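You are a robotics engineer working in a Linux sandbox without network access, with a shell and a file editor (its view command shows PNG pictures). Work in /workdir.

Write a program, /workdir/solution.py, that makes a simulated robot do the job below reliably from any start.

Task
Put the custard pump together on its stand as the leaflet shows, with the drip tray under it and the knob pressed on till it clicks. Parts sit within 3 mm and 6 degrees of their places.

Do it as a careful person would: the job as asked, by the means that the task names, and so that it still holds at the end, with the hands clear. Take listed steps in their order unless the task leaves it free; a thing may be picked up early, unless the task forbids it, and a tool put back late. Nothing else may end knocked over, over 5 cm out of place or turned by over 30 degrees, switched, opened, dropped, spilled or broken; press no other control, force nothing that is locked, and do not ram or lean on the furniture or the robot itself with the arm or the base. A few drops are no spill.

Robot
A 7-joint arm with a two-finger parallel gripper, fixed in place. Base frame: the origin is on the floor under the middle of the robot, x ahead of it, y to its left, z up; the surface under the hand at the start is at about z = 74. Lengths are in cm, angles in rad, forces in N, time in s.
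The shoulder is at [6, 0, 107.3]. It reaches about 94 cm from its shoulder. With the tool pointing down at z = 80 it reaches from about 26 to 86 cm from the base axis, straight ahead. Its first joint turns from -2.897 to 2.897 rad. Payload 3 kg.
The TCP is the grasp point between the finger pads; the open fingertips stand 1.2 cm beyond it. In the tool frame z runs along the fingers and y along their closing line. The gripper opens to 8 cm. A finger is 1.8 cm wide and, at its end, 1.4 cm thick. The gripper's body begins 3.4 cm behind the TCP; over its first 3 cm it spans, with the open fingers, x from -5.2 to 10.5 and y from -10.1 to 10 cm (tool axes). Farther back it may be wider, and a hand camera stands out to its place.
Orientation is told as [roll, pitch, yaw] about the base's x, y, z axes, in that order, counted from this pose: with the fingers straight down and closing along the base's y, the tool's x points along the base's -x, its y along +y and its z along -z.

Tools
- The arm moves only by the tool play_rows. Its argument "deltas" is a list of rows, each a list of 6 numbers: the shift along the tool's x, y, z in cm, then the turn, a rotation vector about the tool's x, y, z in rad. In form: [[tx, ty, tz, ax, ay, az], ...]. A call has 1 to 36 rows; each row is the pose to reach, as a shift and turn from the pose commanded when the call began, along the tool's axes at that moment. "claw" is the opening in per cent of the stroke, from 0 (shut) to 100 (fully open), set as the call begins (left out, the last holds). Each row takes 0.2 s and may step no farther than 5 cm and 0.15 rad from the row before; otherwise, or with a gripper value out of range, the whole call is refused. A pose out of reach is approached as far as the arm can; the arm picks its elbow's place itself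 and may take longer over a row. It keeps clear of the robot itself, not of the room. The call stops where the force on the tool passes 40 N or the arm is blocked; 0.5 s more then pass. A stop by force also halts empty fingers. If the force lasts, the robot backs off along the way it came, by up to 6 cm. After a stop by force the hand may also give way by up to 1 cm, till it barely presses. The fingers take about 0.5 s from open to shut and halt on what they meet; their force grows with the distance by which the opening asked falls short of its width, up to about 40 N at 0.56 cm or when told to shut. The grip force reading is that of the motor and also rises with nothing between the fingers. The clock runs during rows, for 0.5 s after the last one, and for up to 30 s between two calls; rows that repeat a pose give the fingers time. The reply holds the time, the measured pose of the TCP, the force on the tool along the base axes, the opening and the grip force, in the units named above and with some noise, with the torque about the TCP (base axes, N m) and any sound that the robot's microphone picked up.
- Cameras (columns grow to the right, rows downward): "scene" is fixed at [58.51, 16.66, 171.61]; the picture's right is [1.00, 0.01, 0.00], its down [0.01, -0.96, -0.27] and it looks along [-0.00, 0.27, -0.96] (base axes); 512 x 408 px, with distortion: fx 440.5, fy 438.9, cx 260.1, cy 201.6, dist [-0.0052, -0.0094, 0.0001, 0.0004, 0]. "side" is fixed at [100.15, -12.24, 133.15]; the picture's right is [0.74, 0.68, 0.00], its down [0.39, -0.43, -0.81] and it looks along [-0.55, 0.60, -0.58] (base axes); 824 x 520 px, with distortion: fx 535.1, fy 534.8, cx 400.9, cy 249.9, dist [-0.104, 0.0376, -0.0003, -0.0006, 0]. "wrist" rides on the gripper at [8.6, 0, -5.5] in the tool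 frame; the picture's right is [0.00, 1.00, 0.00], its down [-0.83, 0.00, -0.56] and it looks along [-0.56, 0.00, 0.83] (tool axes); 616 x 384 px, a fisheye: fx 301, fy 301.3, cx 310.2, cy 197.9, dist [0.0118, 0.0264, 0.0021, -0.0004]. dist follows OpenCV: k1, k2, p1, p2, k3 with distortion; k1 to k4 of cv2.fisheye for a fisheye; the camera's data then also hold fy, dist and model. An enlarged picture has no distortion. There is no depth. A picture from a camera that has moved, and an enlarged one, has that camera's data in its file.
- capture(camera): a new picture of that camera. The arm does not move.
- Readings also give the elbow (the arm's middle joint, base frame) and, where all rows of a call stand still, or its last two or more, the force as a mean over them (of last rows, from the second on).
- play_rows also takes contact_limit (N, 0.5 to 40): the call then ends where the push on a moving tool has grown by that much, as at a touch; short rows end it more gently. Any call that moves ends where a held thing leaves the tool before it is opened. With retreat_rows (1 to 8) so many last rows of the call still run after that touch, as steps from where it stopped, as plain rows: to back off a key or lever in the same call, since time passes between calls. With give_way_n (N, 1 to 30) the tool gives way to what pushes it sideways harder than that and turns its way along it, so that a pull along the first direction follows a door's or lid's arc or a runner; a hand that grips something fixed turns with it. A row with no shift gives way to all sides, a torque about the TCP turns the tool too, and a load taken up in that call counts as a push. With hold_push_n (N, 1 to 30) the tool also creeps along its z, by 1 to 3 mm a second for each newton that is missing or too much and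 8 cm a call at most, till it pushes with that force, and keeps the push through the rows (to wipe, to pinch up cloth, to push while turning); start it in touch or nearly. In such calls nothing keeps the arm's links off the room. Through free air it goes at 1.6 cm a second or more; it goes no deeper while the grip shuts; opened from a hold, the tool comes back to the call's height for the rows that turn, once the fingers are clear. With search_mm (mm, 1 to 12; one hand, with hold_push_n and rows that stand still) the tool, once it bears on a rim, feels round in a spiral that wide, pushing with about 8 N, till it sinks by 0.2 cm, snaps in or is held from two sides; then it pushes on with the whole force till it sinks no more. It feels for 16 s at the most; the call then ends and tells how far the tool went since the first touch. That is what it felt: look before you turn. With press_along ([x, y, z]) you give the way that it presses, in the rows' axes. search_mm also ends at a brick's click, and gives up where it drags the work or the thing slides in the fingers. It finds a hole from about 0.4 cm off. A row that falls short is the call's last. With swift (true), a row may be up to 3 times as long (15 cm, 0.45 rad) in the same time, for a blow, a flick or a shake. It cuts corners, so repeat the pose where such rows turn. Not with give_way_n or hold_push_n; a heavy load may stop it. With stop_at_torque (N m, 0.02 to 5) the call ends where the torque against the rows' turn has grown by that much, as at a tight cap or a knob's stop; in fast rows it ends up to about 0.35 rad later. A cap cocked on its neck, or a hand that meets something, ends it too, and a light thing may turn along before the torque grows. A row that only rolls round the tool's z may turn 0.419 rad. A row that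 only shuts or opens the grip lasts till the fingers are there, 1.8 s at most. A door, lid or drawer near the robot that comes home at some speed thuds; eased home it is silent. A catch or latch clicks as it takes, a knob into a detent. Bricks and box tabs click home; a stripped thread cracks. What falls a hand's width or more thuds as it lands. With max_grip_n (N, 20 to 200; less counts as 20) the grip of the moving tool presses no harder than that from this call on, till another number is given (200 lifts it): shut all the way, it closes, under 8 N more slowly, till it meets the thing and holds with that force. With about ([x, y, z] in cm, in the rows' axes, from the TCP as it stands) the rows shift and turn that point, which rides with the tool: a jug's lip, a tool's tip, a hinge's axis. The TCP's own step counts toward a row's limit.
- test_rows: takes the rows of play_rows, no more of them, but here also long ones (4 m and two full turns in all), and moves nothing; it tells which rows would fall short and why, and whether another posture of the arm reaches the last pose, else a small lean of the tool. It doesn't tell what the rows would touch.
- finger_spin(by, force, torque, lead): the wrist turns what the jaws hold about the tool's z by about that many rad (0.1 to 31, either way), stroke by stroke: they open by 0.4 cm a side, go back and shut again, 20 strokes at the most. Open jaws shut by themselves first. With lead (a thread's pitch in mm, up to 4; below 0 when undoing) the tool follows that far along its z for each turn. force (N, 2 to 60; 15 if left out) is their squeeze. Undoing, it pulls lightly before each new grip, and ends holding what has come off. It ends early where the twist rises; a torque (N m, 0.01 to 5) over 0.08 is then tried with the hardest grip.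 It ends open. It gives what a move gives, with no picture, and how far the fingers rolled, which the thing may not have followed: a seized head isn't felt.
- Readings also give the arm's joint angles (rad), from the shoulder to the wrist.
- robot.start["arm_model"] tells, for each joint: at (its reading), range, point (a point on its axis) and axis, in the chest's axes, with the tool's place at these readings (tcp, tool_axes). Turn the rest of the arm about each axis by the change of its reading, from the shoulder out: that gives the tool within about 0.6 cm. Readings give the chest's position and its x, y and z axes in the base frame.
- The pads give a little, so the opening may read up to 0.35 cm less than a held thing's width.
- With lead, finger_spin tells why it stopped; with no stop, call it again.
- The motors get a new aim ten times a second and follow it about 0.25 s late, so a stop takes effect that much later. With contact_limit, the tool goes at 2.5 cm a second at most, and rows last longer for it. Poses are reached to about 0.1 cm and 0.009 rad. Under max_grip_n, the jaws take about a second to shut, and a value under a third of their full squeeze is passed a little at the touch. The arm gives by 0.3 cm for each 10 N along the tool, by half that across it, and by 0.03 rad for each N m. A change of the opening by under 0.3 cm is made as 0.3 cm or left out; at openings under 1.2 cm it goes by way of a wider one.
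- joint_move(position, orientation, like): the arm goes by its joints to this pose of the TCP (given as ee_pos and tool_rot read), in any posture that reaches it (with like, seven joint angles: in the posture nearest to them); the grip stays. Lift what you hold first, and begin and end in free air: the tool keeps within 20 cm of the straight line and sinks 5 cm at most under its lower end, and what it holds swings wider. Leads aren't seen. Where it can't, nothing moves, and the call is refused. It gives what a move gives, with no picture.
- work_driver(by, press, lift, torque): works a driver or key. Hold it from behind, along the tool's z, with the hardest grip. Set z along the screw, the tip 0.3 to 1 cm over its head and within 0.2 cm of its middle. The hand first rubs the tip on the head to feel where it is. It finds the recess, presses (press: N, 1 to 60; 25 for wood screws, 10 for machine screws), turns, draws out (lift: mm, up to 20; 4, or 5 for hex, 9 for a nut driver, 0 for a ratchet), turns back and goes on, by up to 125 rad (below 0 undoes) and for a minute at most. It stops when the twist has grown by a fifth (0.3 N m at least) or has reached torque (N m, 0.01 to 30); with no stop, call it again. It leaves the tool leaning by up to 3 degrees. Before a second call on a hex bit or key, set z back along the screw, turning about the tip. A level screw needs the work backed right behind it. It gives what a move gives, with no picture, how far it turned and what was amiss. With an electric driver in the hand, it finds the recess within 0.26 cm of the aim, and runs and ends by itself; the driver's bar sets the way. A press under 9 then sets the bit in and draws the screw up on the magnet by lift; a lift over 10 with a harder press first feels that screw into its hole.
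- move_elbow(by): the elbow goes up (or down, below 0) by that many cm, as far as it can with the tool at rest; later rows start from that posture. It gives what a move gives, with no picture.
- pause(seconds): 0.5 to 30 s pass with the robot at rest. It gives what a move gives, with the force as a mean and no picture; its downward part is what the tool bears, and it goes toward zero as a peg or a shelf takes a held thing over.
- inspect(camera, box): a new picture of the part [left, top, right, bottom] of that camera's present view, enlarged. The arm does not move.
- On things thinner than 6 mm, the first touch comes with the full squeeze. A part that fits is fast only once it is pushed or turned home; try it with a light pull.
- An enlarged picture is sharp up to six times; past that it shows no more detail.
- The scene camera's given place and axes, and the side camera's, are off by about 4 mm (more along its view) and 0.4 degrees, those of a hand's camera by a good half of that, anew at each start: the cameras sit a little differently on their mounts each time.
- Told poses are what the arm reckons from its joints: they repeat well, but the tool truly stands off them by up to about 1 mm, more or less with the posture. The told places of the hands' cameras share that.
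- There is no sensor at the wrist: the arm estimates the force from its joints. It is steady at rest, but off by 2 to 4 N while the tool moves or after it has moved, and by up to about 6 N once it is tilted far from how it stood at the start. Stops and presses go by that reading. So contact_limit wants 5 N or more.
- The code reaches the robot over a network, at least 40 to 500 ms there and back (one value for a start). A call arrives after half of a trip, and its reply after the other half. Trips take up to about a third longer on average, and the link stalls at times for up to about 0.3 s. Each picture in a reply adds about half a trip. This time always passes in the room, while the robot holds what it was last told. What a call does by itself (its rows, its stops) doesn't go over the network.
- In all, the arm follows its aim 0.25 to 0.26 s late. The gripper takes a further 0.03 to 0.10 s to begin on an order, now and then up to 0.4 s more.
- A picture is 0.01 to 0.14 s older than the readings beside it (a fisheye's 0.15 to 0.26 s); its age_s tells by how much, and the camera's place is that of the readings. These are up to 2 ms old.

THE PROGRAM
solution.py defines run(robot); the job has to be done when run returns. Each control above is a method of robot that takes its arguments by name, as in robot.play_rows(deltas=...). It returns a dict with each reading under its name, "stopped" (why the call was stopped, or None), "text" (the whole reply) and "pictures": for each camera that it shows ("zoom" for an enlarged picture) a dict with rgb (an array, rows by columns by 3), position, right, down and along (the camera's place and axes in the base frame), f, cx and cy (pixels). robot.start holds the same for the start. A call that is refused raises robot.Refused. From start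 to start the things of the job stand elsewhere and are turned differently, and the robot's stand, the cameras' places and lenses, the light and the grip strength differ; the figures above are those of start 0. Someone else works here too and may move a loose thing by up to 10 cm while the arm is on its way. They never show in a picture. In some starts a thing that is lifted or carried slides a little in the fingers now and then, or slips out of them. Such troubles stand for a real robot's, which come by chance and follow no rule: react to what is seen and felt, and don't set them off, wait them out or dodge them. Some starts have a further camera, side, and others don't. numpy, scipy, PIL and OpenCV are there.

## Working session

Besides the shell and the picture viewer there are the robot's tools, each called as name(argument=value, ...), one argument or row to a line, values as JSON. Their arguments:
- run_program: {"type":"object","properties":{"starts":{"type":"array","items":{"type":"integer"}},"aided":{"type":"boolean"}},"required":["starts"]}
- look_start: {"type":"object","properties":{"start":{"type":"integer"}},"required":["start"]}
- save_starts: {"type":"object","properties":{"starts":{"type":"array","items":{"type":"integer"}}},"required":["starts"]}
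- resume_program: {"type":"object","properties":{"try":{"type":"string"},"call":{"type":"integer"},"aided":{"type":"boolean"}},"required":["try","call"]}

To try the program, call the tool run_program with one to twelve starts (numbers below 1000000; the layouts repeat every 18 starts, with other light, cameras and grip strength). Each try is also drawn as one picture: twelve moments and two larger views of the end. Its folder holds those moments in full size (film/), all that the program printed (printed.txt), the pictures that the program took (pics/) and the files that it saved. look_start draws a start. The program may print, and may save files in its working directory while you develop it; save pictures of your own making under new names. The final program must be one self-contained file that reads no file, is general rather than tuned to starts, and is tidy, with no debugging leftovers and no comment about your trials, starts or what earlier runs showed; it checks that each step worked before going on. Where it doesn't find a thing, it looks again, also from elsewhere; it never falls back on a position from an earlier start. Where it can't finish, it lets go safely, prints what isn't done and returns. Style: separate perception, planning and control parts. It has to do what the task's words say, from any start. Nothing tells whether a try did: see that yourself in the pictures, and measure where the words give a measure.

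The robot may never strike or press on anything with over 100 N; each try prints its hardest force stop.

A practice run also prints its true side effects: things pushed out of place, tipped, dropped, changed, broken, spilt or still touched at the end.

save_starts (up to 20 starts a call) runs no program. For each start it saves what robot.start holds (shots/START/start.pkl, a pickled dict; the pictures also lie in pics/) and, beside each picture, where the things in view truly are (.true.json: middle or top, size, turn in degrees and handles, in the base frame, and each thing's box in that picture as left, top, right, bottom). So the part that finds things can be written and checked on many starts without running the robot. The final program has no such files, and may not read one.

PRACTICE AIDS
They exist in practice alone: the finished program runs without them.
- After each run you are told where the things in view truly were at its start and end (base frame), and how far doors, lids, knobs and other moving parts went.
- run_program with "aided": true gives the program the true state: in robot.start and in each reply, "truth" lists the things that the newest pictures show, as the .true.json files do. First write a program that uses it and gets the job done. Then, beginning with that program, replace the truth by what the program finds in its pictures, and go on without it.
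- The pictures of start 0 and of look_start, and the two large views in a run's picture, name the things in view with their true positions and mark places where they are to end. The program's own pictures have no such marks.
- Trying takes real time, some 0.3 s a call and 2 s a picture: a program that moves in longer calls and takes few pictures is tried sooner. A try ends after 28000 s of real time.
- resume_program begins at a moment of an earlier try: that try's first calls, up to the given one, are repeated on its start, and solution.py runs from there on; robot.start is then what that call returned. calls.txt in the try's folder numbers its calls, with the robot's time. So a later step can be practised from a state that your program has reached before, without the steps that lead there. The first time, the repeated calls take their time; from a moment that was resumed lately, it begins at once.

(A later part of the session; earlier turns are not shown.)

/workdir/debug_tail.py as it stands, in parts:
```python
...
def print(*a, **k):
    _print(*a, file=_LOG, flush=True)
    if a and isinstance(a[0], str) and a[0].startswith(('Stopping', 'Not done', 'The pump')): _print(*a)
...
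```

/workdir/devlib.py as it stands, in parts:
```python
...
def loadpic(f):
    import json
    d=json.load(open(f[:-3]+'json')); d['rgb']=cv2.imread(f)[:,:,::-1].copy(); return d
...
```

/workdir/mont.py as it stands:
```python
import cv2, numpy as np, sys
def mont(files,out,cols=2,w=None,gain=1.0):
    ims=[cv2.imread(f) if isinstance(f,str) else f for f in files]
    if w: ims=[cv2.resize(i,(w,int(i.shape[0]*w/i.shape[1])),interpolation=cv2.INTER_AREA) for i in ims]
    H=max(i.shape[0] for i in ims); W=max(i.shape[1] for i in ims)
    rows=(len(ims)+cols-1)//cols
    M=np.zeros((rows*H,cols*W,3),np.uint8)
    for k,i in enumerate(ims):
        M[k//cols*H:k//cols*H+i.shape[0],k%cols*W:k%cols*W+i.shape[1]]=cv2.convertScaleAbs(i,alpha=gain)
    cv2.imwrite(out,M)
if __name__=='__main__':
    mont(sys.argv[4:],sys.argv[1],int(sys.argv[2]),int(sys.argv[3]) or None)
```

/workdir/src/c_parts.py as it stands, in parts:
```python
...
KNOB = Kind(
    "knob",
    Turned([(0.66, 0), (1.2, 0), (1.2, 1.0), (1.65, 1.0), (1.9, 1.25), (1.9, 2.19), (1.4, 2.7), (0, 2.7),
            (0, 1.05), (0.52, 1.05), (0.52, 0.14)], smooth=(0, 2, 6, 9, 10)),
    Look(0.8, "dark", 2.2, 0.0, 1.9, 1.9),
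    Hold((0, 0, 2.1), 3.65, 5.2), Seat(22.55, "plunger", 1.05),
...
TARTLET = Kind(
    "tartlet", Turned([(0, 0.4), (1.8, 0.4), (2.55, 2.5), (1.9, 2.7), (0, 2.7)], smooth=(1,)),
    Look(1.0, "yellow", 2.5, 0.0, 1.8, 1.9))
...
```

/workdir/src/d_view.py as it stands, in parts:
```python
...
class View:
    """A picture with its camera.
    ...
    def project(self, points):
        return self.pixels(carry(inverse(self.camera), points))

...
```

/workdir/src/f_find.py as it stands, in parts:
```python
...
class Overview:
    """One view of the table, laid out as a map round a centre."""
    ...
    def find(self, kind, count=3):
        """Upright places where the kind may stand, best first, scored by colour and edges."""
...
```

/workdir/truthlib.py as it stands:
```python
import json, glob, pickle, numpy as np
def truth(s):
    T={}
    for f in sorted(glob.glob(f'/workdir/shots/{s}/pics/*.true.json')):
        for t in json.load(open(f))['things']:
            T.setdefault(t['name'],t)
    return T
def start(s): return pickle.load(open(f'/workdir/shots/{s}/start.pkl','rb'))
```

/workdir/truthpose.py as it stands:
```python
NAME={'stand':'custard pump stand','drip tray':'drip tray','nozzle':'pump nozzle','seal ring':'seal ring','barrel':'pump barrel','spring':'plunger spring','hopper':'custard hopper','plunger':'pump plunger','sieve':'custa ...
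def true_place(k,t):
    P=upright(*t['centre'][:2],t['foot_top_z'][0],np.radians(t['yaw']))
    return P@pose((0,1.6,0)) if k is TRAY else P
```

run_program(
  starts=[72,73,74,75,76,77,78,79,80,81,82,83],
)

```text
start 72: the program ran to its end; ended at 496 s after 319 calls; force stops 0; side effects: none; picture: runs/037_start72/film.png
truly, at the start (base frame, cm): custard pump stand middle [51.3, 35.2, 77.8], turned -54.0 degrees; drip tray middle [66.1, 18.0, 74.9], turned 47.0 degrees; pump nozzle middle [60.6, 48.2, 76.4], turned 175.0 degrees; seal ring middle [60.5, 12.2, 74.4], turned 54.0 degrees; pump barrel middle [76.7, 24.2, 76.6], turned 83.0 degrees; plunger spring middle [40.9, 28.0, 75.3], turned 61.0 degrees; custard hopper middle [49.0, 58.6, 77.6], turned -26.0 degrees; pump plunger middle [74.7, 34.2, 80.1], turned -45.0 degrees; custard sieve middle [29.8, 57.0, 75.0], turned -117.0 degrees; hopper lid middle [38.0, 44.7, 75.3], turned -53.0 degrees; plunger knob middle [68.8, 26.8, 75.3], turned -26.0 degrees
truly, at the end (base frame, cm): custard pump stand middle [51.3, 35.2, 77.8], turned -54.0 degrees; drip tray middle [48.5, 33.2, 76.4], turned -54.0 degrees; pump nozzle middle [49.7, 34.1, 81.4], turned -156.0 degrees; seal ring middle [49.7, 34.1, 82.0], turned 87.0 degrees; pump barrel middle [49.7, 34.1, 85.0], turned 68.0 degrees; plunger spring middle [49.7, 34.1, 85.1], turned 59.0 degrees; custard hopper middle [49.7, 34.1, 89.8], turned -41.0 degrees; pump plunger middle [49.8, 34.1, 92.0], turned -31.0 degrees; custard sieve middle [49.7, 34.1, 91.9], turned -131.0 degrees; hopper lid middle [49.8, 34.1, 94.1], turned -113.0 degrees; plunger knob middle [49.8, 34.1, 97.9], turned 34.0 degrees; pump parts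 holder middle [72.7, 36.1, 75.1], turned -45.0 degrees
The pump is assembled and the knob has clicked.

start 73: the program ran to its end; ended at 441 s after 260 calls; force stops 1, the hardest at 40 N; side effects: none; picture: runs/037_start73/film.png
truly, at the start (base frame, cm): custard pump stand middle [58.8, 44.6, 77.8], turned -45.0 degrees; drip tray middle [48.2, 29.8, 74.9], turned -65.0 degrees; pump nozzle middle [49.0, 50.4, 76.4], turned -123.0 degrees; seal ring middle [62.2, 25.5, 74.4], turned -151.0 degrees; pump barrel middle [83.4, 30.3, 76.6], turned 99.0 degrees; plunger spring middle [62.5, 16.6, 75.3], turned 162.0 degrees; custard hopper middle [43.6, 59.8, 77.6], turned -59.0 degrees; pump plunger middle [70.6, 31.3, 80.1], turned -40.0 degrees; custard sieve middle [27.2, 54.1, 75.0], turned -74.0 degrees; hopper lid middle [37.4, 40.5, 75.3], turned -93.0 degrees; plunger knob middle [68.5, 21.3, 75.3], turned -179.0 degrees; pump parts holder middle [68.4, 33.1, 75.1], turned -40.0 degrees
truly, at the end (base frame, cm): custard pump stand middle [58.8, 44.6, 77.8], turned -45.0 degrees; drip tray middle [56.4, 42.0, 76.4], turned -45.0 degrees; pump nozzle middle [57.4, 43.2, 81.4], turned 178.0 degrees; seal ring middle [57.4, 43.2, 82.0], turned -138.0 degrees; pump barrel middle [57.4, 43.2, 85.0], turned 114.0 degrees; plunger spring middle [57.4, 43.3, 85.1], turned -171.0 degrees; custard hopper middle [57.4, 43.2, 89.8], turned -75.0 degrees; pump plunger middle [57.5, 43.2, 92.0], turned -14.0 degrees; custard sieve middle [57.4, 43.1, 91.9], turned -100.0 degrees; hopper lid middle [57.4, 43.1, 94.1], turned -93.0 degrees; plunger knob middle [57.5, 43.2, 97.9], turned -149.0 degrees; custard pump leaflet middle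 [73.5, 59.9, 87.3], turned -44.0 degrees; pump parts holder middle [68.4, 33.1, 75.1], turned -40.0 degrees
The pump is assembled and the knob has clicked.

start 74: the program ran to its end; ended at 1248 s after 519 calls; force stops 0; side effects: none; picture: runs/037_start74/film.png
truly, at the start (base frame, cm): custard pump stand middle [54.4, 48.7, 77.8], turned -45.0 degrees; drip tray middle [45.1, 35.7, 74.9], turned -153.0 degrees; pump nozzle middle [73.3, 25.2, 76.4], turned 132.0 degrees; seal ring middle [65.1, 19.1, 74.4], turned -163.0 degrees; pump barrel middle [35.3, 45.2, 76.6], turned 0.0 degrees; plunger spring middle [70.4, 41.9, 75.3], turned -24.0 degrees; custard hopper middle [45.1, 60.7, 77.6], turned -41.0 degrees; pump plunger middle [65.2, 34.0, 80.1], turned -22.0 degrees; custard sieve middle [35.4, 68.2, 75.0], turned 44.0 degrees; hopper lid middle [26.4, 53.5, 75.3], turned 171.0 degrees; plunger knob middle [55.6, 21.9, 75.3], turned 154.0 degrees; pump parts holder middle [62.6, 35.0, 75.1], turned -22.0 degrees
truly, at the end (base frame, cm): custard pump stand middle [54.4, 48.7, 77.8], turned -45.0 degrees; drip tray middle [51.9, 46.2, 76.4], turned -45.0 degrees; seal ring middle [53.0, 47.3, 82.0], turned -145.0 degrees; pump barrel middle [53.1, 47.3, 85.0], turned -14.0 degrees; custard hopper middle [53.0, 47.3, 89.8], turned -56.0 degrees; pump plunger middle [53.0, 47.3, 92.0], turned -1.0 degrees; hopper lid middle [53.1, 47.2, 94.1], turned 141.0 degrees; plunger knob middle [55.6, 21.9, 75.3], turned 154.0 degrees; pump parts holder middle [62.6, 35.0, 75.1], turned -22.0 degrees; custard pump leaflet middle [70.8, 70.4, 87.3], turned -29.0 degrees; tartlet middle [88.1, 26.6, 75.5], turned -75.0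 degrees; tartlet middle [82.2, 20.6, 75.5], turned -125.0 degrees; narrow tray middle [79.2, 17.7, 74.4], turned -45.0 degrees; tartlet middle [76.2, 14.7, 75.5], turned -175.0 degrees; tartlet middle [70.3, 8.8, 75.5], turned 135.0 degrees
truly, parts that move: pink tart box inner wall turns from 90 (shut) to 0 (open) degrees: -0 at the start, -0 to -0 on the way, -0 at the end; pink tart box right front ear turns from 90 (shut) to 0 (open) degrees: -0 at the start, -0 to -0 on the way, -0 at the end; pink tart box wall top turns from 90 (shut) to 0 (open) degrees: -0 at the start, -0 to -0 on the way, -0 at the end
Looking again: the fingers did not close on the spring.
Stopping: the knob is nowhere to be seen.
Not done: fitting the knob.

start 75: the program ran to its end; ended at 604 s after 313 calls; force stops 0; side effects: none; picture: runs/037_start75/film.png
truly, at the start (base frame, cm): custard pump stand middle [63.0, 49.1, 77.8], turned -38.0 degrees; drip tray middle [52.9, 29.5, 74.9], turned 10.0 degrees; pump nozzle middle [59.7, 18.5, 76.4], turned -129.0 degrees; seal ring middle [64.9, 21.0, 74.4], turned -3.0 degrees; pump barrel middle [73.1, 23.8, 76.6], turned -122.0 degrees; plunger spring middle [88.5, 33.4, 75.3], turned -1.0 degrees; custard hopper middle [52.0, 64.3, 77.6], turned 157.0 degrees; pump plunger middle [80.5, 38.1, 80.1], turned -13.0 degrees; custard sieve middle [31.9, 61.5, 75.0], turned -54.0 degrees; hopper lid middle [40.4, 46.7, 75.3], turned 68.0 degrees; plunger knob middle [65.8, 35.4, 75.3], turned -48.0 degrees
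truly, at the end (base frame, cm): custard pump stand middle [63.0, 49.1, 77.8], turned -38.0 degrees; drip tray middle [60.8, 46.3, 76.4], turned -38.0 degrees; pump nozzle middle [61.7, 47.5, 81.4], turned -96.0 degrees; seal ring middle [61.8, 47.5, 82.0], turned 16.0 degrees; pump barrel middle [61.7, 47.5, 85.0], turned -92.0 degrees; plunger spring middle [61.7, 47.5, 85.1], turned 76.0 degrees; custard hopper middle [61.6, 47.5, 89.8], turned 126.0 degrees; pump plunger middle [61.7, 47.5, 92.0], turned -1.0 degrees; custard sieve middle [61.7, 47.5, 91.9], turned -68.0 degrees; hopper lid middle [61.7, 47.5, 94.1], turned 53.0 degrees; plunger knob middle [61.7, 47.5, 97.9], turned -78.0 degrees; custard pump leaflet middle [85.3, 61.4, 87.3], turned -48.0 degrees; pump parts holder middle [77.8, 38.7, 75.1], turned -13.0 degrees
The pump is assembled and the knob has clicked.

start 76: the program ran to its end; ended at 583 s after 293 calls; force stops 0; side effects: none; picture: runs/037_start76/film.png
truly, at the start (base frame, cm): custard pump stand middle [29.0, 52.5, 77.8], turned 0.0 degrees; drip tray middle [50.0, 37.5, 74.9], turned 8.0 degrees; pump nozzle middle [48.7, 61.9, 76.4], turned 76.0 degrees; seal ring middle [58.5, 39.1, 74.4], turned 179.0 degrees; pump barrel middle [53.4, 49.6, 76.6], turned -155.0 degrees; plunger spring middle [39.5, 45.1, 75.3], turned -147.0 degrees; custard hopper middle [11.3, 41.7, 77.6], turned -83.0 degrees; pump plunger middle [47.3, 56.3, 80.1], turned 3.0 degrees; custard sieve middle [3.9, 67.5, 75.0], turned 132.0 degrees; hopper lid middle [27.4, 36.9, 75.3], turned -85.0 degrees; plunger knob middle [55.6, 58.8, 75.3], turned -130.0 degrees; pump parts holder middle [44.5, 56.2, 75.1],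 turned 3.0 degrees; custard pump leaflet middle [35.0, 80.1, 87.3], turned -15.0 degrees; tartlet middle [68.5, 44.3, 75.5], turned -130.0 degrees; tartlet middle [68.5, 35.9, 75.5], turned 180.0 degrees
truly, at the end (base frame, cm): custard pump stand middle [29.0, 52.5, 77.8], turned 0.0 degrees; drip tray middle [28.9, 49.0, 76.4], turned 0.0 degrees; pump nozzle middle [29.0, 50.5, 81.4], turned 30.0 degrees; seal ring middle [29.0, 50.5, 82.0], turned 159.0 degrees; pump barrel middle [29.0, 50.5, 85.0], turned 175.0 degrees; plunger spring middle [28.9, 50.5, 85.1], turned -95.0 degrees; custard hopper middle [29.0, 50.5, 89.8], turned -98.0 degrees; pump plunger middle [29.0, 50.5, 92.0], turned 13.0 degrees; custard sieve middle [29.0, 50.6, 91.9], turned 105.0 degrees; hopper lid middle [29.0, 50.6, 94.1], turned -99.0 degrees; plunger knob middle [29.0, 50.6, 98.0], turned -130.0 degrees; pump parts holder middle [44.5, 56.2, 75.1], turned 3.0 degrees; custard pump leaflet middle [35.0, 80.1, 87.3], turned -15.0 degrees
The pump is assembled and the knob has clicked.

start 77: the program ran to its end; ended at 2283 s after 772 calls; force stops 0; side effects: none; picture: runs/037_start77/film.png
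truly, at the start (base frame, cm): custard pump stand middle [63.6, 35.3, 77.8], turned -45.0 degrees; drip tray middle [62.8, 8.4, 74.9], turned 40.0 degrees; pump nozzle middle [70.2, 24.5, 76.4], turned -136.0 degrees; seal ring middle [76.5, 8.9, 74.4], turned 7.0 degrees; pump barrel middle [68.5, 13.9, 76.6], turned -47.0 degrees; plunger spring middle [54.6, 19.4, 75.3], turned -117.0 degrees; custard hopper middle [52.5, 51.3, 77.6], turned 114.0 degrees; pump plunger middle [81.0, 28.8, 80.1], turned -33.0 degrees; custard sieve middle [34.0, 43.3, 75.0], turned 7.0 degrees; hopper lid middle [43.7, 30.1, 75.3], turned -73.0 degrees; plunger knob middle [73.7, 17.0, 75.3], turned -72.0 degrees; tartlet middle [77.4, -5.4, 75.5], turned 135.0 degrees; tartlet middle [83.3, 0.6, 75.5], turned -175.0 degrees
truly, at the end (base frame, cm): custard pump stand middle [60.9, 29.9, 77.8], turned -40.0 degrees; drip tray middle [58.6, 27.2, 76.4], turned -40.0 degrees; seal ring middle [59.6, 28.4, 82.0], turned 21.0 degrees; pump barrel middle [59.6, 28.4, 85.0], turned -9.0 degrees; custard hopper middle [59.6, 28.4, 89.8], turned 99.0 degrees; pump plunger middle [59.6, 28.3, 92.0], turned -144.0 degrees; custard sieve middle [59.7, 28.4, 91.9], turned -23.0 degrees; hopper lid middle [59.7, 28.3, 94.1], turned -84.0 degrees; plunger knob middle [59.6, 28.3, 98.0], turned -42.0 degrees; pump parts holder middle [78.7, 30.5, 75.1], turned -26.0 degrees; custard pump leaflet middle [83.2, 51.1, 87.3], turned -37.0 degrees
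truly, parts that move: pink tart box inner wall turns from 90 (shut) to 0 (open) degrees: -0 at the start, -0 to -0 on the way, -0 at the end; pink tart box right front ear turns from 90 (shut) to 0 (open) degrees: -0 at the start, -0 to -0 on the way, -0 at the end
Looking again: the stand is not where it was.
Looking again: the spring is not home.
Looking again: the spring cannot be reached.
Looking again: the plunger has slipped out of the fingers.
Looking again: the plunger cannot be reached.
Looking again: the plunger cannot be reached.
Looking again: the plunger cannot be reached.
Looking again: the plunger cannot be reached.
The pump is assembled and the knob has clicked.

start 78: the program ran to its end; ended at 401 s after 268 calls; force stops 0; side effects: none; picture: runs/037_start78/film.png
truly, at the start (base frame, cm): custard pump stand middle [59.9, 39.1, 77.8], turned -49.0 degrees; drip tray middle [35.7, 36.1, 74.9], turned 35.0 degrees; pump nozzle middle [44.4, 43.4, 76.4], turned 71.0 degrees; seal ring middle [65.9, 8.2, 74.4], turned 20.0 degrees; pump barrel middle [63.3, 15.4, 76.6], turned 105.0 degrees; plunger spring middle [60.2, 23.9, 75.3], turned 18.0 degrees; custard hopper middle [48.0, 59.8, 77.6], turned 134.0 degrees; pump plunger middle [75.7, 22.8, 80.1], turned -42.0 degrees; custard sieve middle [36.5, 54.3, 75.0], turned 45.0 degrees; hopper lid middle [46.3, 25.5, 75.3], turned -17.0 degrees; plunger knob middle [79.2, 32.4, 75.3], turned -14.0 degrees
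truly, at the end (base frame, cm): custard pump stand middle [59.9, 39.1, 77.8], turned -49.0 degrees; drip tray middle [57.3, 36.7, 76.4], turned -49.0 degrees; pump nozzle middle [58.4, 37.8, 81.4], turned 56.0 degrees; seal ring middle [58.4, 37.8, 82.0], turned 115.0 degrees; pump barrel middle [58.4, 37.8, 85.0], turned 120.0 degrees; plunger spring middle [58.4, 37.8, 85.1], turned -10.0 degrees; custard hopper middle [58.4, 37.9, 89.8], turned 120.0 degrees; pump plunger middle [58.4, 37.9, 92.0], turned -29.0 degrees; custard sieve middle [58.4, 37.9, 91.9], turned 13.0 degrees; hopper lid middle [58.4, 37.9, 94.1], turned -2.0 degrees; plunger knob middle [58.4, 37.9, 98.0], turned 106.0 degrees; custard pump leaflet middle [75.6, 58.3, 87.3], turned -47.0 degrees; pump parts holder middle [73.6, 24.6, 75.1], turned -42.0 degrees
The pump is assembled and the knob has clicked.

start 79: the program ran to its end; ended at 665 s after 384 calls; force stops 0; side effects: none; picture: runs/037_start79/film.png
truly, at the start (base frame, cm): custard pump stand middle [56.3, 49.7, 77.8], turned 47.0 degrees; drip tray middle [60.3, 31.4, 74.9], turned -141.0 degrees; pump nozzle middle [77.9, 28.7, 76.4], turned -76.0 degrees; seal ring middle [66.4, 38.8, 74.4], turned -91.0 degrees; pump barrel middle [68.6, 22.1, 76.6], turned -9.0 degrees; plunger spring middle [44.1, 34.8, 75.3], turned 168.0 degrees; custard hopper middle [45.6, 61.2, 77.6], turned -51.0 degrees; pump plunger middle [78.1, 40.6, 80.1], turned -51.0 degrees; custard sieve middle [30.7, 67.4, 75.0], turned -154.0 degrees; hopper lid middle [35.4, 51.2, 75.3], turned 137.0 degrees; plunger knob middle [62.3, 58.9, 75.3], turned 139.0 degrees
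truly, at the end (base frame, cm): custard pump stand middle [56.3, 49.7, 77.8], turned 47.0 degrees; drip tray middle [58.9, 47.3, 76.4], turned 47.0 degrees; pump nozzle middle [57.8, 48.2, 81.4], turned 77.0 degrees; seal ring middle [57.7, 48.3, 82.0], turned -38.0 degrees; pump barrel middle [57.8, 48.3, 85.0], turned 22.0 degrees; plunger spring middle [57.7, 48.2, 85.1], turned 133.0 degrees; custard hopper middle [57.8, 48.3, 89.8], turned -66.0 degrees; pump plunger middle [57.8, 48.3, 92.0], turned -30.0 degrees; custard sieve middle [57.8, 48.4, 91.9], turned -180.0 degrees; hopper lid middle [57.8, 48.3, 94.1], turned 121.0 degrees; plunger knob middle [57.8, 48.4, 98.0], turned -26.0 degrees; custard pump leaflet middle [73.8, 71.9, 87.3], turned -33.0 degrees; pump parts holder middle [76.3, 42.7, 75.1], turned -51.0 degrees
Looking again: the nozzle has slipped out of the fingers.
The pump is assembled and the knob has clicked.

start 80: the program ran to its end; ended at 462 s after 268 calls; force stops 0; side effects: none; picture: runs/037_start80/film.png
truly, at the start (base frame, cm): custard pump stand middle [59.7, 38.1, 77.8], turned -45.0 degrees; drip tray middle [56.8, 14.1, 74.9], turned 67.0 degrees; pump nozzle middle [45.4, 30.4, 76.4], turned 136.0 degrees; seal ring middle [64.2, 26.8, 74.4], turned -94.0 degrees; pump barrel middle [74.4, 12.3, 76.6], turned -113.0 degrees; plunger spring middle [41.4, 24.8, 75.3], turned -23.0 degrees; custard hopper middle [46.1, 56.9, 77.6], turned 119.0 degrees; pump plunger middle [77.6, 31.7, 80.1], turned -49.0 degrees; custard sieve middle [29.6, 51.3, 75.0], turned 17.0 degrees; hopper lid middle [37.9, 39.5, 75.3], turned -40.0 degrees; plunger knob middle [82.6, 26.1, 75.3], turned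 -80.0 degrees; tartlet middle [73.8, -1.8, 75.5], turned 135.0 degrees; tartlet middle [79.8, 4.1, 75.5], turned -175.0 degrees
truly, at the end (base frame, cm): custard pump stand middle [59.7, 38.1, 77.8], turned -45.0 degrees; drip tray middle [57.2, 35.6, 76.4], turned -45.0 degrees; pump nozzle middle [58.3, 36.6, 81.4], turned 121.0 degrees; seal ring middle [58.3, 36.6, 82.0], turned -53.0 degrees; pump barrel middle [58.4, 36.6, 85.0], turned -98.0 degrees; plunger spring middle [58.5, 36.6, 85.1], turned -27.0 degrees; custard hopper middle [58.3, 36.6, 89.8], turned 103.0 degrees; pump plunger middle [58.4, 36.7, 92.0], turned -46.0 degrees; custard sieve middle [58.4, 36.7, 91.9], turned -10.0 degrees; hopper lid middle [58.4, 36.6, 94.1], turned -55.0 degrees; plunger knob middle [58.4, 36.7, 97.9], turned -110.0 degrees; custard pump leaflet middle [83.1, 47.3, 87.3], turned -45.0 degrees; pump parts holder middle [75.8, 33.8, 75.1], turned -49.0 degrees
The pump is assembled and the knob has clicked.

start 81: the program ran to its end; ended at 648 s after 351 calls; force stops 0; side effects: none; picture: runs/037_start81/film.png
truly, at the start (base frame, cm): custard pump stand middle [60.1, 46.2, 77.8], turned -37.0 degrees; drip tray middle [58.1, 22.0, 74.9], turned 170.0 degrees; pump nozzle middle [73.0, 21.7, 76.4], turned 52.0 degrees; seal ring middle [64.8, 11.6, 74.4], turned 6.0 degrees; pump barrel middle [77.3, 25.0, 76.6], turned -91.0 degrees; plunger spring middle [77.4, 37.9, 75.3], turned 153.0 degrees; custard hopper middle [47.6, 59.9, 77.6], turned -49.0 degrees; pump plunger middle [72.6, 33.5, 80.1], turned -51.0 degrees; custard sieve middle [35.8, 53.3, 75.0], turned -138.0 degrees; hopper lid middle [44.2, 32.4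, 75.3], turned -89.0 degrees; plunger knob middle [82.5, 31.8, 75.3], turned 94.0 degrees
truly, at the end (base frame, cm): custard pump stand middle [60.1, 46.2, 77.8], turned -37.0 degrees; drip tray middle [58.0, 43.3, 76.4], turned -37.0 degrees; pump nozzle middle [58.9, 44.5, 81.4], turned 52.0 degrees; seal ring middle [58.9, 44.5, 82.0], turned 36.0 degrees; pump barrel middle [58.9, 44.5, 85.0], turned -31.0 degrees; plunger spring middle [58.9, 44.4, 85.1], turned -179.0 degrees; custard hopper middle [58.9, 44.5, 89.8], turned -64.0 degrees; pump plunger middle [58.9, 44.4, 92.0], turned -31.0 degrees; custard sieve middle [58.9, 44.5, 91.9], turned -154.0 degrees; hopper lid middle [58.9, 44.5, 94.1], turned -104.0 degrees; plunger knob middle [58.9, 44.4, 97.9], turned 109.0 degrees; custard pump leaflet middle [80.6, 58.5, 87.3], turned -50.0 degrees; pump parts holder middle [70.9, 35.6, 75.1], turned -51.0 degrees
Looking again: the drip tray is not home.
The pump is assembled and the knob has clicked.

start 82: the program ran to its end; ended at 572 s after 326 calls; force stops 1, the hardest at 40 N; side effects: none; picture: runs/037_start82/film.png
truly, at the start (base frame, cm): custard pump stand middle [61.1, 39.0, 77.8], turned -136.0 degrees; drip tray middle [65.9, 18.7, 74.9], turned -110.0 degrees; pump nozzle middle [76.2, 33.7, 76.4], turned -131.0 degrees; seal ring middle [51.8, 17.8, 74.4], turned -147.0 degrees; pump barrel middle [85.7, 22.3, 76.6], turned -27.0 degrees; plunger spring middle [78.9, 11.0, 75.3], turned -142.0 degrees; custard hopper middle [46.4, 54.9, 77.6], turned -149.0 degrees; pump plunger middle [74.9, 26.1, 80.1], turned -35.0 degrees; custard sieve middle [31.9, 45.3, 75.0], turned -53.0 degrees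; hopper lid middle [44.0, 36.6, 75.3], turned -42.0 degrees; plunger knob middle [73.4, 7.7, 75.3], turned 137.0 degrees; custard pump leaflet middle [73.0, 56.9, 87.3], turned -41.0 degrees
truly, at the end (base frame, cm): custard pump stand middle [61.1, 39.0, 77.8], turned -136.0 degrees; drip tray middle [58.6, 41.6, 76.4], turned -136.0 degrees; seal ring middle [59.6, 40.5, 82.0], turned -121.0 degrees; pump barrel middle [59.6, 40.4, 85.0], turned -12.0 degrees; custard hopper middle [59.6, 40.4, 89.8], turned -166.0 degrees; pump plunger middle [59.6, 40.5, 92.0], turned -29.0 degrees; custard sieve middle [59.6, 40.5, 91.9], turned -79.0 degrees; hopper lid middle [59.7, 40.5, 94.1], turned -12.0 degrees; plunger knob middle [59.6, 40.5, 97.9], turned 168.0 degrees; custard pump leaflet middle [73.0, 56.9, 87.3], turned -41.0 degrees; pump parts holder middle [72.6, 27.7, 75.1], turned -35.0 degrees
truly, parts that move: pink tart box inner wall turns from 90 (shut) to 0 (open) degrees: -0 at the start, -0 to -0 on the way, -0 at the end
Looking again: the arm stopped on its way (stopped in row 2: the force on the tool passed its limit at 40 N (the readings are from after the stop); the commanded pose is now the measured one).
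Looking again: the sieve is not as it was.
The pump is assembled and the knob has clicked.

start 83: the program ran to its end; ended at 747 s after 393 calls; force stops 0; side effects: none; picture: runs/037_start83/film.png
truly, at the start (base frame, cm): custard pump stand middle [53.4, 35.1, 77.8], turned -49.0 degrees; drip tray middle [42.7, 22.3, 74.9], turned -170.0 degrees; pump nozzle middle [74.5, 21.8, 76.4], turned -16.0 degrees; seal ring middle [51.9, 5.4, 74.4], turned 144.0 degrees; pump barrel middle [56.6, 9.7, 76.6], turned 7.0 degrees; plunger spring middle [62.5, 14.6, 75.3], turned 110.0 degrees; custard hopper middle [43.3, 45.7, 77.6], turned -43.0 degrees; pump plunger middle [71.3, 26.3, 80.1], turned -35.0 degrees; custard sieve middle [36.3, 61.7, 75.0], turned -101.0 degrees; hopper lid middle [24.2, 41.5, 75.3], turned -153.0 degrees; plunger knob middle [64.6, 5.5, 75.3], turned -139.0 degrees
truly, at the end (base frame, cm): 
Looking again: the barrel is not as it was.
Looking again: the sieve has slipped out of the fingers.
Looking again: the lid has slipped out of the fingers.
Looking again: the lid cannot be reached.
Looking again: the lid cannot be reached.
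Looking again: the lid cannot be reached.
Looking again: the lid cannot be reached.
Looking again: the lid cannot be reached.
Stopping: the lid cannot be reached.
Not done: fitting the lid, knob.
```

```bash
cd /workdir && ls runs/037_start74 runs/037_start74/pics | head -30 | tr '\n' ' '; head -12 runs/037_start74/calls.txt | cut -c1-160; for s in 73 82; do grep -n -i "passed its limit\|force" runs/037_start$s/calls.txt | cut -c1-200 | head -5; done; cat test_find.py | head -60
```

```text
runs/037_start74: calls.txt film film.png pics printed.txt solution.py  runs/037_start74/pics: 000_scene.json 000_scene.png 000_side.json 000_side.png 000_wrist.json 000_wrist.png 001_scene.json 001_scene.png 002_zoom.json 002_zoom.png 003_scene.json 003_scene.png 005_scene.json 005_scene.png 006_scene.json 006_scene.png 007_zoom.json 007_zoom.png 008_zoom.json 008_zoom.png 009_zoom.json 1 0.1 s capture
2 1.8 s inspect
3 2.6 s capture
4 5.8 s joint_move
5 5.8 s capture
6 7.0 s capture
7 7.7 s inspect
8 8.4 s inspect
9 10.2 s inspect
10 10.8 s inspect
11 11.4 s inspect
12 12.8 s inspect
exec(open('/workdir/devlib.py').read())
cam=sys.argv[1]
for s in map(int,sys.argv[2:]):
    st=start(s); T=truth_table(s); v=View(st['pictures'][cam]); t0=time.time()
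    c=T.places[STAND][:3,3]
    o=Overview(v,c,46)
    tool=pose(st['ee_pos'],Rotation.from_euler("xyz",st["tool_rot"]).as_matrix()@DOWNWARD)
    o.cover_balls(Posture(tool[None]).balls()[0]); o.cover_balls(placed(hand_balls(8.),tool[None])[0])
    o.cover(LEAFLET,T.others[0][1]); out=[]
    for k in (STAND,SIEVE,LID,TARTLET,HOLDER,HOPPER,TRAY,RING,SPRING,KNOB,NOZZLE,BARREL):
        ms=o.find(k,6 if k is TARTLET else 3)
        if k is TARTLET:
            tt=[p for sh,p in T.others[1:]]
            ok=[min([np.linalg.norm((m.place-p)[:2,3]) for p in tt],default=0)<2 for m in ms]
            out.append('tart '+','.join('%.0f%s'%(m.score*100,'' if g else 'x') for m,g in zip(ms,ok)))
            for m in ms:
                if m.score>1.0: o.cover(k.shape,m.place)
            continue
        ok=[np.linalg.norm((m.place-T.places[k])[:2,3])<2 for m in ms]
        out.append('%s %.0f/%.0f'%(k.name.split()[-1][:4],100*max([m.score for m,g in zip(ms,ok) if g],default=0),100*max([m.score for m,g in zip(ms,ok) if not g],default=0)))
        if any(ok) and k is not RING: o.cover(k.shape,ms[ok.index(True)].place)
        if k is HOLDER: o.cover(PLUNGER.shape,T.places[PLUNGER])
    print(s,' '.join(out),'%.1fs'%(time.time()-t0))
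```

View /workdir/runs/037_start83/film.png

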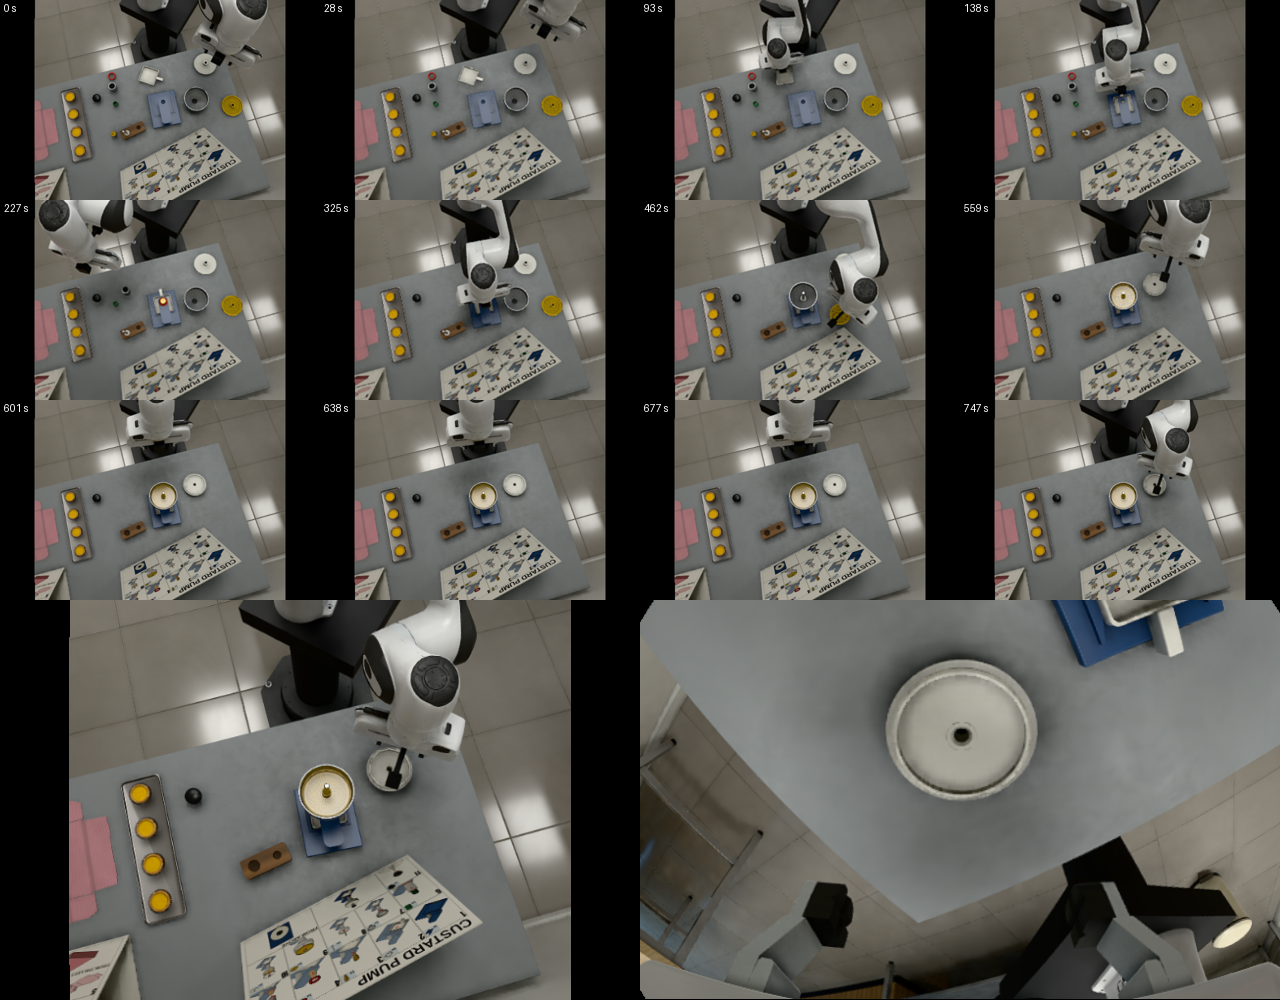

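```bash
cd /workdir && cat devlib.py | head -50; cat mkexp.sh; cat explib.py | head -70; cat exp_drop.py | head -40
```

```text
import glob,sys,time,pickle
sys.path.insert(0,'/workdir')
SRC=''.join(open(f).read() for f in sorted(glob.glob('/workdir/src/*.py')))
exec(compile(SRC,'/tmp/all.py','exec')); open('/tmp/all.py','w').write(SRC)
from truthlib import truth,start
import mont
np.set_printoptions(precision=2,suppress=True,linewidth=170)
exec(open('/workdir/truthpose.py').read())
def leaflets():
    try: return pickle.load(open('/workdir/leaflets.pkl','rb'))
    except Exception:
        L=[]
        for s in range(18):
            c=np.array(truth(s)['custard pump stand']['centre']); c[2]=74
            L.append(Overview(View(start(s)['pictures']['scene']),c,48).find_leaflet(c).place)
        pickle.dump(L,open('/workdir/leaflets.pkl','wb')); return L
def truth_table(s):
    import json
    T=truth(s); places={k:true_place(k,T[NAME[k.name]]) for k in (STAND,)+STEPS}; places[HOLDER]=places[PLUNGER]@pose(-POCKET)
    tarts={tuple(t['centre']) for f in glob.glob(f'/workdir/shots/{s}/pics/*.true.json') for t in json.load(open(f))['things'] if t['name']=='tartlet'}
    t=Table(74.,places,[],[(LEAFLET,leaflets()[s])]+[(TARTLET.shape,upright(c[0],c[1],74)) for c in tarts]+[(UNDER_TARTLET,upright(c[0],c[1],74)) for c in tarts]); t.note_ground(); return t
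def loadpic(f):
    import json
    d=json.load(open(f[:-3]+'json')); d['rgb']=cv2.imread(f)[:,:,::-1].copy(); return d
def draw(view,shape,place,tag=''):
    im=view.rgb[:,:,::-1].copy()
    for u in Tracing(view,shape,place).pixels(place): cv2.circle(im,tuple(np.int32(np.round(u*16))),14,(255,0,255),-1,cv2.LINE_AA,4)
    cv2.putText(im,tag,(5,22),0,.7,(0,255,0),2); return im
KINDS={k.name:k for k in (STAND,HOLDER,TARTLET)+STEPS}
def load_views(run,d):
    out=[]
    for v in d['views']:
        view=View(loadpic(picfiles(run)[v['n']]),v['mount'])
        if v['screens']:
            view.screens=Built(*[(({'leaflet':LEAFLET,'under':UNDER_TARTLET}.get(s) or KINDS[s].shape) if isinstance(s,str) else Slab(*s),p) for s,p in v['screens']])
        out.append(view)
    return out
def records(run,fn): return [d for d in pickle.load(open('/workdir/runs/%s/fits.pkl'%run,'rb')) if d['fn']==fn]
def err(kind,place,t):
    c=carry(place,[0,-1.6*(kind is TRAY),0.9 if kind is TRAY else kind.shape.height/2])
    return c-t['centre']

@cache
def picfiles(run):
    import re
    ns=[int(m) for m in re.findall(r'#(\d+) (?:inspect|capture)',open('/workdir/runs/%s/log.txt'%run).read())]
    fs=sorted((f for f in glob.glob('/workdir/runs/%s/pics/*.png'%run) if '/000_' not in f),key=lambda f:int(f.split('/')[-1].split('_')[0]))
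    return dict(zip(ns,fs[-len(ns):]))
#!/bin/bash
cd /workdir; cat src/*.py truthpose.py debug_tail.py > solution.py; cat >> solution.py <<F

$(cat $1)
F
python3 -c "import ast;ast.parse(open('solution.py').read())"
import numpy as np, time, pickle, cv2
from scipy.spatial.transform import Rotation as Rot
R0=np.diag([-1.,1,-1])
def ori(yaw,tilt=0.):
    return Rot.from_euler('z',yaw,degrees=True).as_matrix()@Rot.from_euler('y',-tilt,degrees=True).as_matrix()@R0
LOG=[]
class Arm:
    def __init__(s,robot):
        s.r=robot; s.last=robot.start; s.cams=dict(robot.start['pictures'])
        s.p=np.array(s.last['ee_pos']); s.R=Rot.from_euler('xyz',s.last['tool_rot']).as_matrix()@R0
    def go(s,p,R=None,step=3.,**kw):
        p=np.array(p,float); R=s.R if R is None else R
        d=s.R.T@(p-s.p); w=Rot.from_matrix(s.R.T@R).as_rotvec()
        n=int(max(1,np.ceil(np.linalg.norm(d)/step),np.ceil(np.linalg.norm(w)/0.12)))
        rows=[list(np.r_[d,w]*k/n) for k in range(1,n+1)]
        rows+=[rows[-1]]*kw.pop('wait',0)
        s.last=s.r.play_rows(deltas=rows,**kw); l=s.last; s.p=np.array(l['ee_pos']); s.R=Rot.from_euler('xyz',l['tool_rot']).as_matrix()@R0
        print('go',np.round(p,2),'->',l['ee_pos'],np.round(np.array(l['tool_rot'])-Rot.from_matrix(R@R0.T).as_euler('xyz'),3),l['stopped'],'F',l['wrist_force'],'w',l['gripper_width'],l['grasp_force'],'q',l['joint angles'][:3])
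        
        return s.last
    def hold(s,n=3,**kw):
        l=s.last=s.r.play_rows(deltas=[[0]*6]*n,**kw); print('hold',kw,l['ee_pos'],l['stopped'],'F',l['wrist_force'],'w',l['gripper_width'],l['grasp_force']); return l
    def upd(s,l):
        s.last=l; s.p=np.array(l['ee_pos']); s.R=Rot.from_euler('xyz',l['tool_rot']).as_matrix()@R0
    def jm(s,p,R):
        az=np.arctan2(p[1],p[0]-6); e=Rot.from_matrix(R@R0.T).as_euler('xyz')
        l=s.r.joint_move(position=[float(x) for x in p],orientation=list(e),like=[az,.3,0,1.8,0,1.0,float((az-e[2]+.8+np.pi)%(2*np.pi)-np.pi-.8)]); s.upd(l); print('jm',p,l['ee_pos'],l['stopped'],l['joint angles'],l['clock'])
    def elbow(s,by=30):
        q=s.last['joint angles']; e=s.last['elbow']; l=s.r.move_elbow(by=by); s.upd(l); print('elbow',q,e,'->',l['joint angles'],l['elbow'],l['ee_pos'],l['stopped'],l['clock'],l['text'][-150:])
    def zoom(s,cam,P,half,tag):
        c=s.cams[cam]; P=np.array(P,float)
        if cam=='wrist':
            Rc=np.array([[0,1,0],[-.826,0,-.563],[-.563,0,.826]]); q=Rc@(s.R.T@(P-s.p)-[8.64,-.03,-5.4])
            th=np.arctan2(np.hypot(q[0],q[1]),q[2]); rd=th*(1+.0118*th**2+.0264*th**4); u=q[:2]/np.hypot(*q[:2])*rd*301+[310.2,197.9]; W,H=616,384
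        else:
            q=np.array([c['right'],c['down'],c['along']])@(P-c['position']); x=q[:2]/q[2]; r2=x@x
            u=x*(1+c['dist'][0]*r2+c['dist'][1]*r2*r2)*c['f']+[c['cx'],c['cy']]; H,W=c['rgb'].shape[:2]
        h=half*c['f']/np.linalg.norm(q)
        box=[max(0,u[0]-h),max(0,u[1]-h),min(W,u[0]+h),min(H,u[1]+h)]
        r=s.r.inspect(camera=cam,box=[int(b) for b in box]); z=r['pictures']['zoom']
        LOG.append(dict(tag=tag,pic=z,ee=s.last['ee_pos'],rot=s.last['tool_rot'],box=box,truth=r.get('truth'),w=s.last['gripper_width']))
        cv2.imwrite('z_%s.png'%tag,z['rgb'][:,:,::-1]); print('zoom',tag,np.round(box),r['text'][:40],z['f'],z['cx'],z['cy'])
        return r
    def save(s): pickle.dump(LOG,open('log.pkl','wb'))
def drop(job, kind, rng):
    arm, table = job.arm, job.table
    job.pick(kind, lambda rest, load: way_in(table.at_step(kind).without(kind), load))
    goal = way_in(table.at_step(kind), arm.load).tools[0]
    path = np.vstack(route(table, arm.aim, goal, arm.opening, arm.load))
    cut = max(2, int(len(path) * rng.uniform(0.15, 0.75)))
    speed = int(rng.integers(1, 3))
    rows = list(path[speed - 1::speed]); first = max(1, cut // speed)
    print('DROPPING', kind.name, 'at', rows[first - 1][:3, 3].round(1), 'speed', speed)
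    try:
        arm.move(rows[:first])
        tail = [blend(arm.aim, path[min(cut + 2, len(path) - 1)], s) for s in (0.2, 0.45, 0.7, 1, 1)]
        arm.opening = min(arm.width + 1.2, 8)
        arm.play(tail, claw=100 * arm.opening / 8)
    except Trouble as e: print('   real slip', e)
    job.let_go(upright(*(arm.tool @ arm.load.place)[:2, 3], table.level), 3)
def _run(robot):
    job = Job(robot); table = job.table
    rng = np.random.default_rng(int(abs(robot.start['ee_pos'][0] * 1000 + robot.start['pictures']['scene']['f'] * 10)) + SEED)
    job.scout.find_stand(); job.scout.survey(); job.scout.calibrate()
    for kind in rng.permutation(np.array(DROP, object)):
        if kind not in table.places: continue
        try:
            if not np.isfinite(fitting_cost(table, kind)) or not graspable(table, kind): print('RESULT', kind.name, 'skipped'); continue
            drop(job, kind, rng)
        except Trouble as e: print('Looking again (before drop):', e)
        unsure, story, n0 = True, [], SPY.n
        for attempt in range(6):
            try:
                if unsure:
                    job.free_hand(); job.scout.survey(job.handled); unsure = False
                t = TRUTH[NAME[kind.name]]; story.append('%s/%s' % (t['tilt'], round(t['foot_top_z'][0] - 74, 1)))
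                if kind not in table.places: story.append('MISSING %s' % t['centre']); break
                if is_upright(table.places[kind]) and graspable(table, kind): story.append('OK'); break
                t0 = time.process_time()
                pickle.dump(({k.name: p for k, p in table.places.items()}, [p for _, p in table.others], table.ground, table.level), open('table_%03d_%s.pkl' % (SPY.n, kind.name.split()[-1]), 'wb'))
                move = next(((m, s) for m in sorted(table.loose(), key=lambda o: gap(table.places[o], table.places[kind])[0]) if (m is kind or hinders(table, m, kind)) and (s := set_aside(table, m, kind)) is not None), None)
                print('   planned', move and (move[0].name, move[1][:3, 3].round(1), round(np.degrees(lean(move[1])))), 'cpu %.0f' % (time.process_time() - t0))
                if move is None: story.append('NO PLAN graspable=%s' % graspable(table, kind)); break
                if move[0] is not kind: story.append('move ' + move[0].name)
```

```bash
cd /workdir && P=runs/037_start74/pics; ls $P | grep png | head -45 | tr '\n' ' '; python3 mont.py /tmp/m.png 5 256 $P/006_scene.png $(for i in 007 008 009 010 011 012 013 014 015 016 017 018 019 020; do ls $P/${i}_*.png; done)
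```

```text
000_scene.png 000_side.png 000_wrist.png 001_scene.png 002_zoom.png 003_scene.png 005_scene.png 006_scene.png 007_zoom.png 008_zoom.png 009_zoom.png 010_zoom.png 011_zoom.png 012_zoom.png 014_zoom.png 015_zoom.png 016_zoom.png 017_zoom.png 018_zoom.png 019_side.png 020_zoom.png 023_scene.png 024_side.png 030_zoom.png 033_zoom.png 037_zoom.png 041_zoom.png 046_wrist.png 049_wrist.png 056_zoom.png 059_zoom.png 064_zoom.png 067_zoom.png 072_wrist.png 076_zoom.png 078_zoom.png 085_zoom.png 088_zoom.png 093_zoom.png 096_zoom.png 100_zoom.png 102_zoom.png 106_zoom.png 111_zoom.png 114_zoom.png ls: cannot access 'runs/037_start74/pics/013_*.png': No such file or directory
```

View /tmp/m.png

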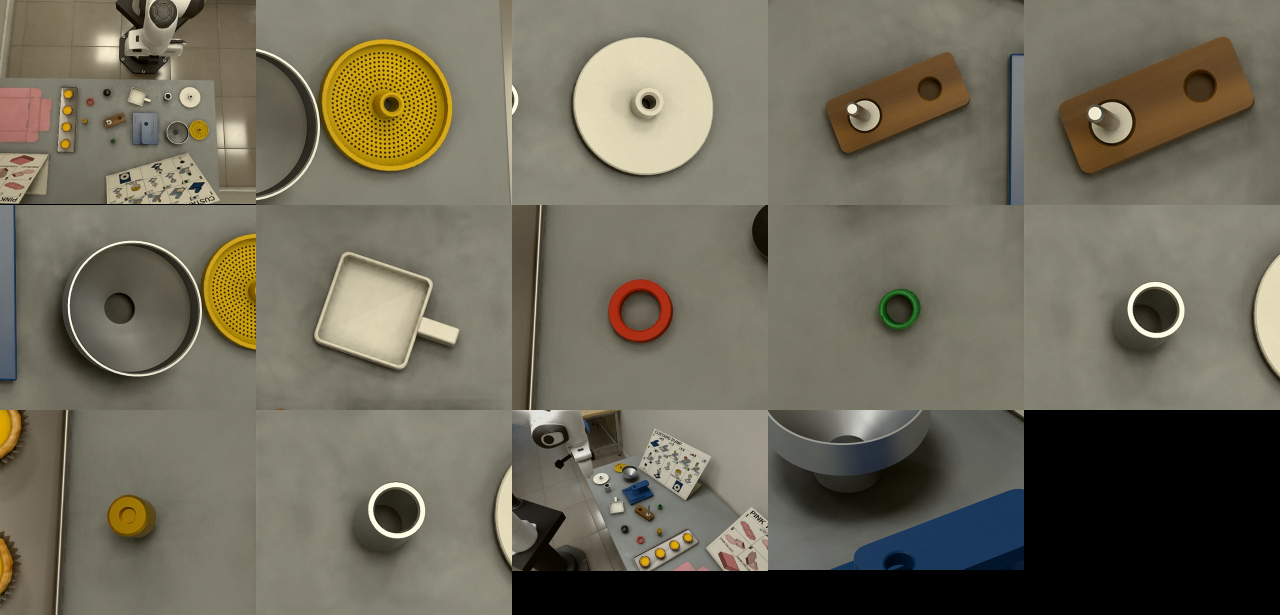

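```bash
cd /workdir && cat > /tmp/k74.py <<'EOF'
exec(open('/workdir/devlib.py').read())
for f in ('006_scene','019_side','023_scene'):
    v=View(loadpic('/workdir/runs/037_start74/pics/%s.png'%f)); o=Overview(v,np.array([54.4,48.7,74]),46)
    u=np.int32(v.project(np.array([55.6,21.9,76.2])))
    print(f,'grey',o.grey,'knob rgb',v.rgb[u[1]-2:u[1]+3,u[0]-2:u[0]+3].reshape(-1,3).mean(0),{k:round(float(c[u[1]-3:u[1]+4,u[0]-3:u[0]+4].mean()),2) for k,c in o.colours.items()})
    for k in (TARTLET,KNOB): print('  ',k.name,[(round(float(m.score),2),m.place[:2,3].round()) for m in o.find(k,6)])
EOF
python3 /tmp/k74.py
```

```text
006_scene grey [123. 121. 107.] knob rgb [46.8  42.24 30.44] {'blue': 0.0, 'red': 0.0, 'green': 0.0, 'yellow': 0.21, 'brown': 0.0, 'white': 0.0, 'dark': 0.82, 'steel': 0.58, '': 0.0}
   tartlet [(1.3, array([88., 27.])), (1.27, array([82., 21.])), (1.25, array([76., 16.])), (1.19, array([71., 10.])), (1.01, array([56., 23.])), (0.67, array([74., 27.]))]
   knob [(1.39, array([56., 23.])), (1.06, array([35., 46.])), (0.55, array([23., 13.])), (0.53, array([ 9., 15.])), (0.51, array([31.,  8.])), (0.48, array([8., 9.]))]
019_side grey [126. 127. 121.] knob rgb [66.28 63.16 56.08] {'blue': 0.0, 'red': 0.0, 'green': 0.0, 'yellow': 0.01, 'brown': 0.0, 'white': 0.0, 'dark': 0.66, 'steel': 0.75, '': 0.0}
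   tartlet [(1.29, array([76., 15.])), (1.25, array([82., 20.])), (1.24, array([70.,  9.])), (1.2, array([88., 27.])), (1.01, array([77., 75.])), (0.58, array([74., 25.]))]
   knob [(1.17, array([56., 22.])), (0.73, array([34., 47.])), (0.65, array([37., 44.])), (0.53, array([92., 70.])), (0.53, array([46., 56.])), (0.46, array([36.,  3.]))]
023_scene grey [125. 123. 109.] knob rgb [49.   43.52 32.44] {'blue': 0.0, 'red': 0.0, 'green': 0.0, 'yellow': 0.2, 'brown': 0.01, 'white': 0.0, 'dark': 0.81, 'steel': 0.58, '': 0.0}
   tartlet [(1.31, array([88., 27.])), (1.28, array([82., 21.])), (1.26, array([76., 16.])), (1.19, array([71., 10.])), (1.01, array([56., 23.])), (0.69, array([74., 26.]))]
   knob [(1.39, array([56., 23.])), (1.08, array([35., 46.])), (0.52, array([44., 61.])), (0.42, array([79., 58.])), (0.39, array([33., 33.])), (0.34, array([31.,  8.]))]
```

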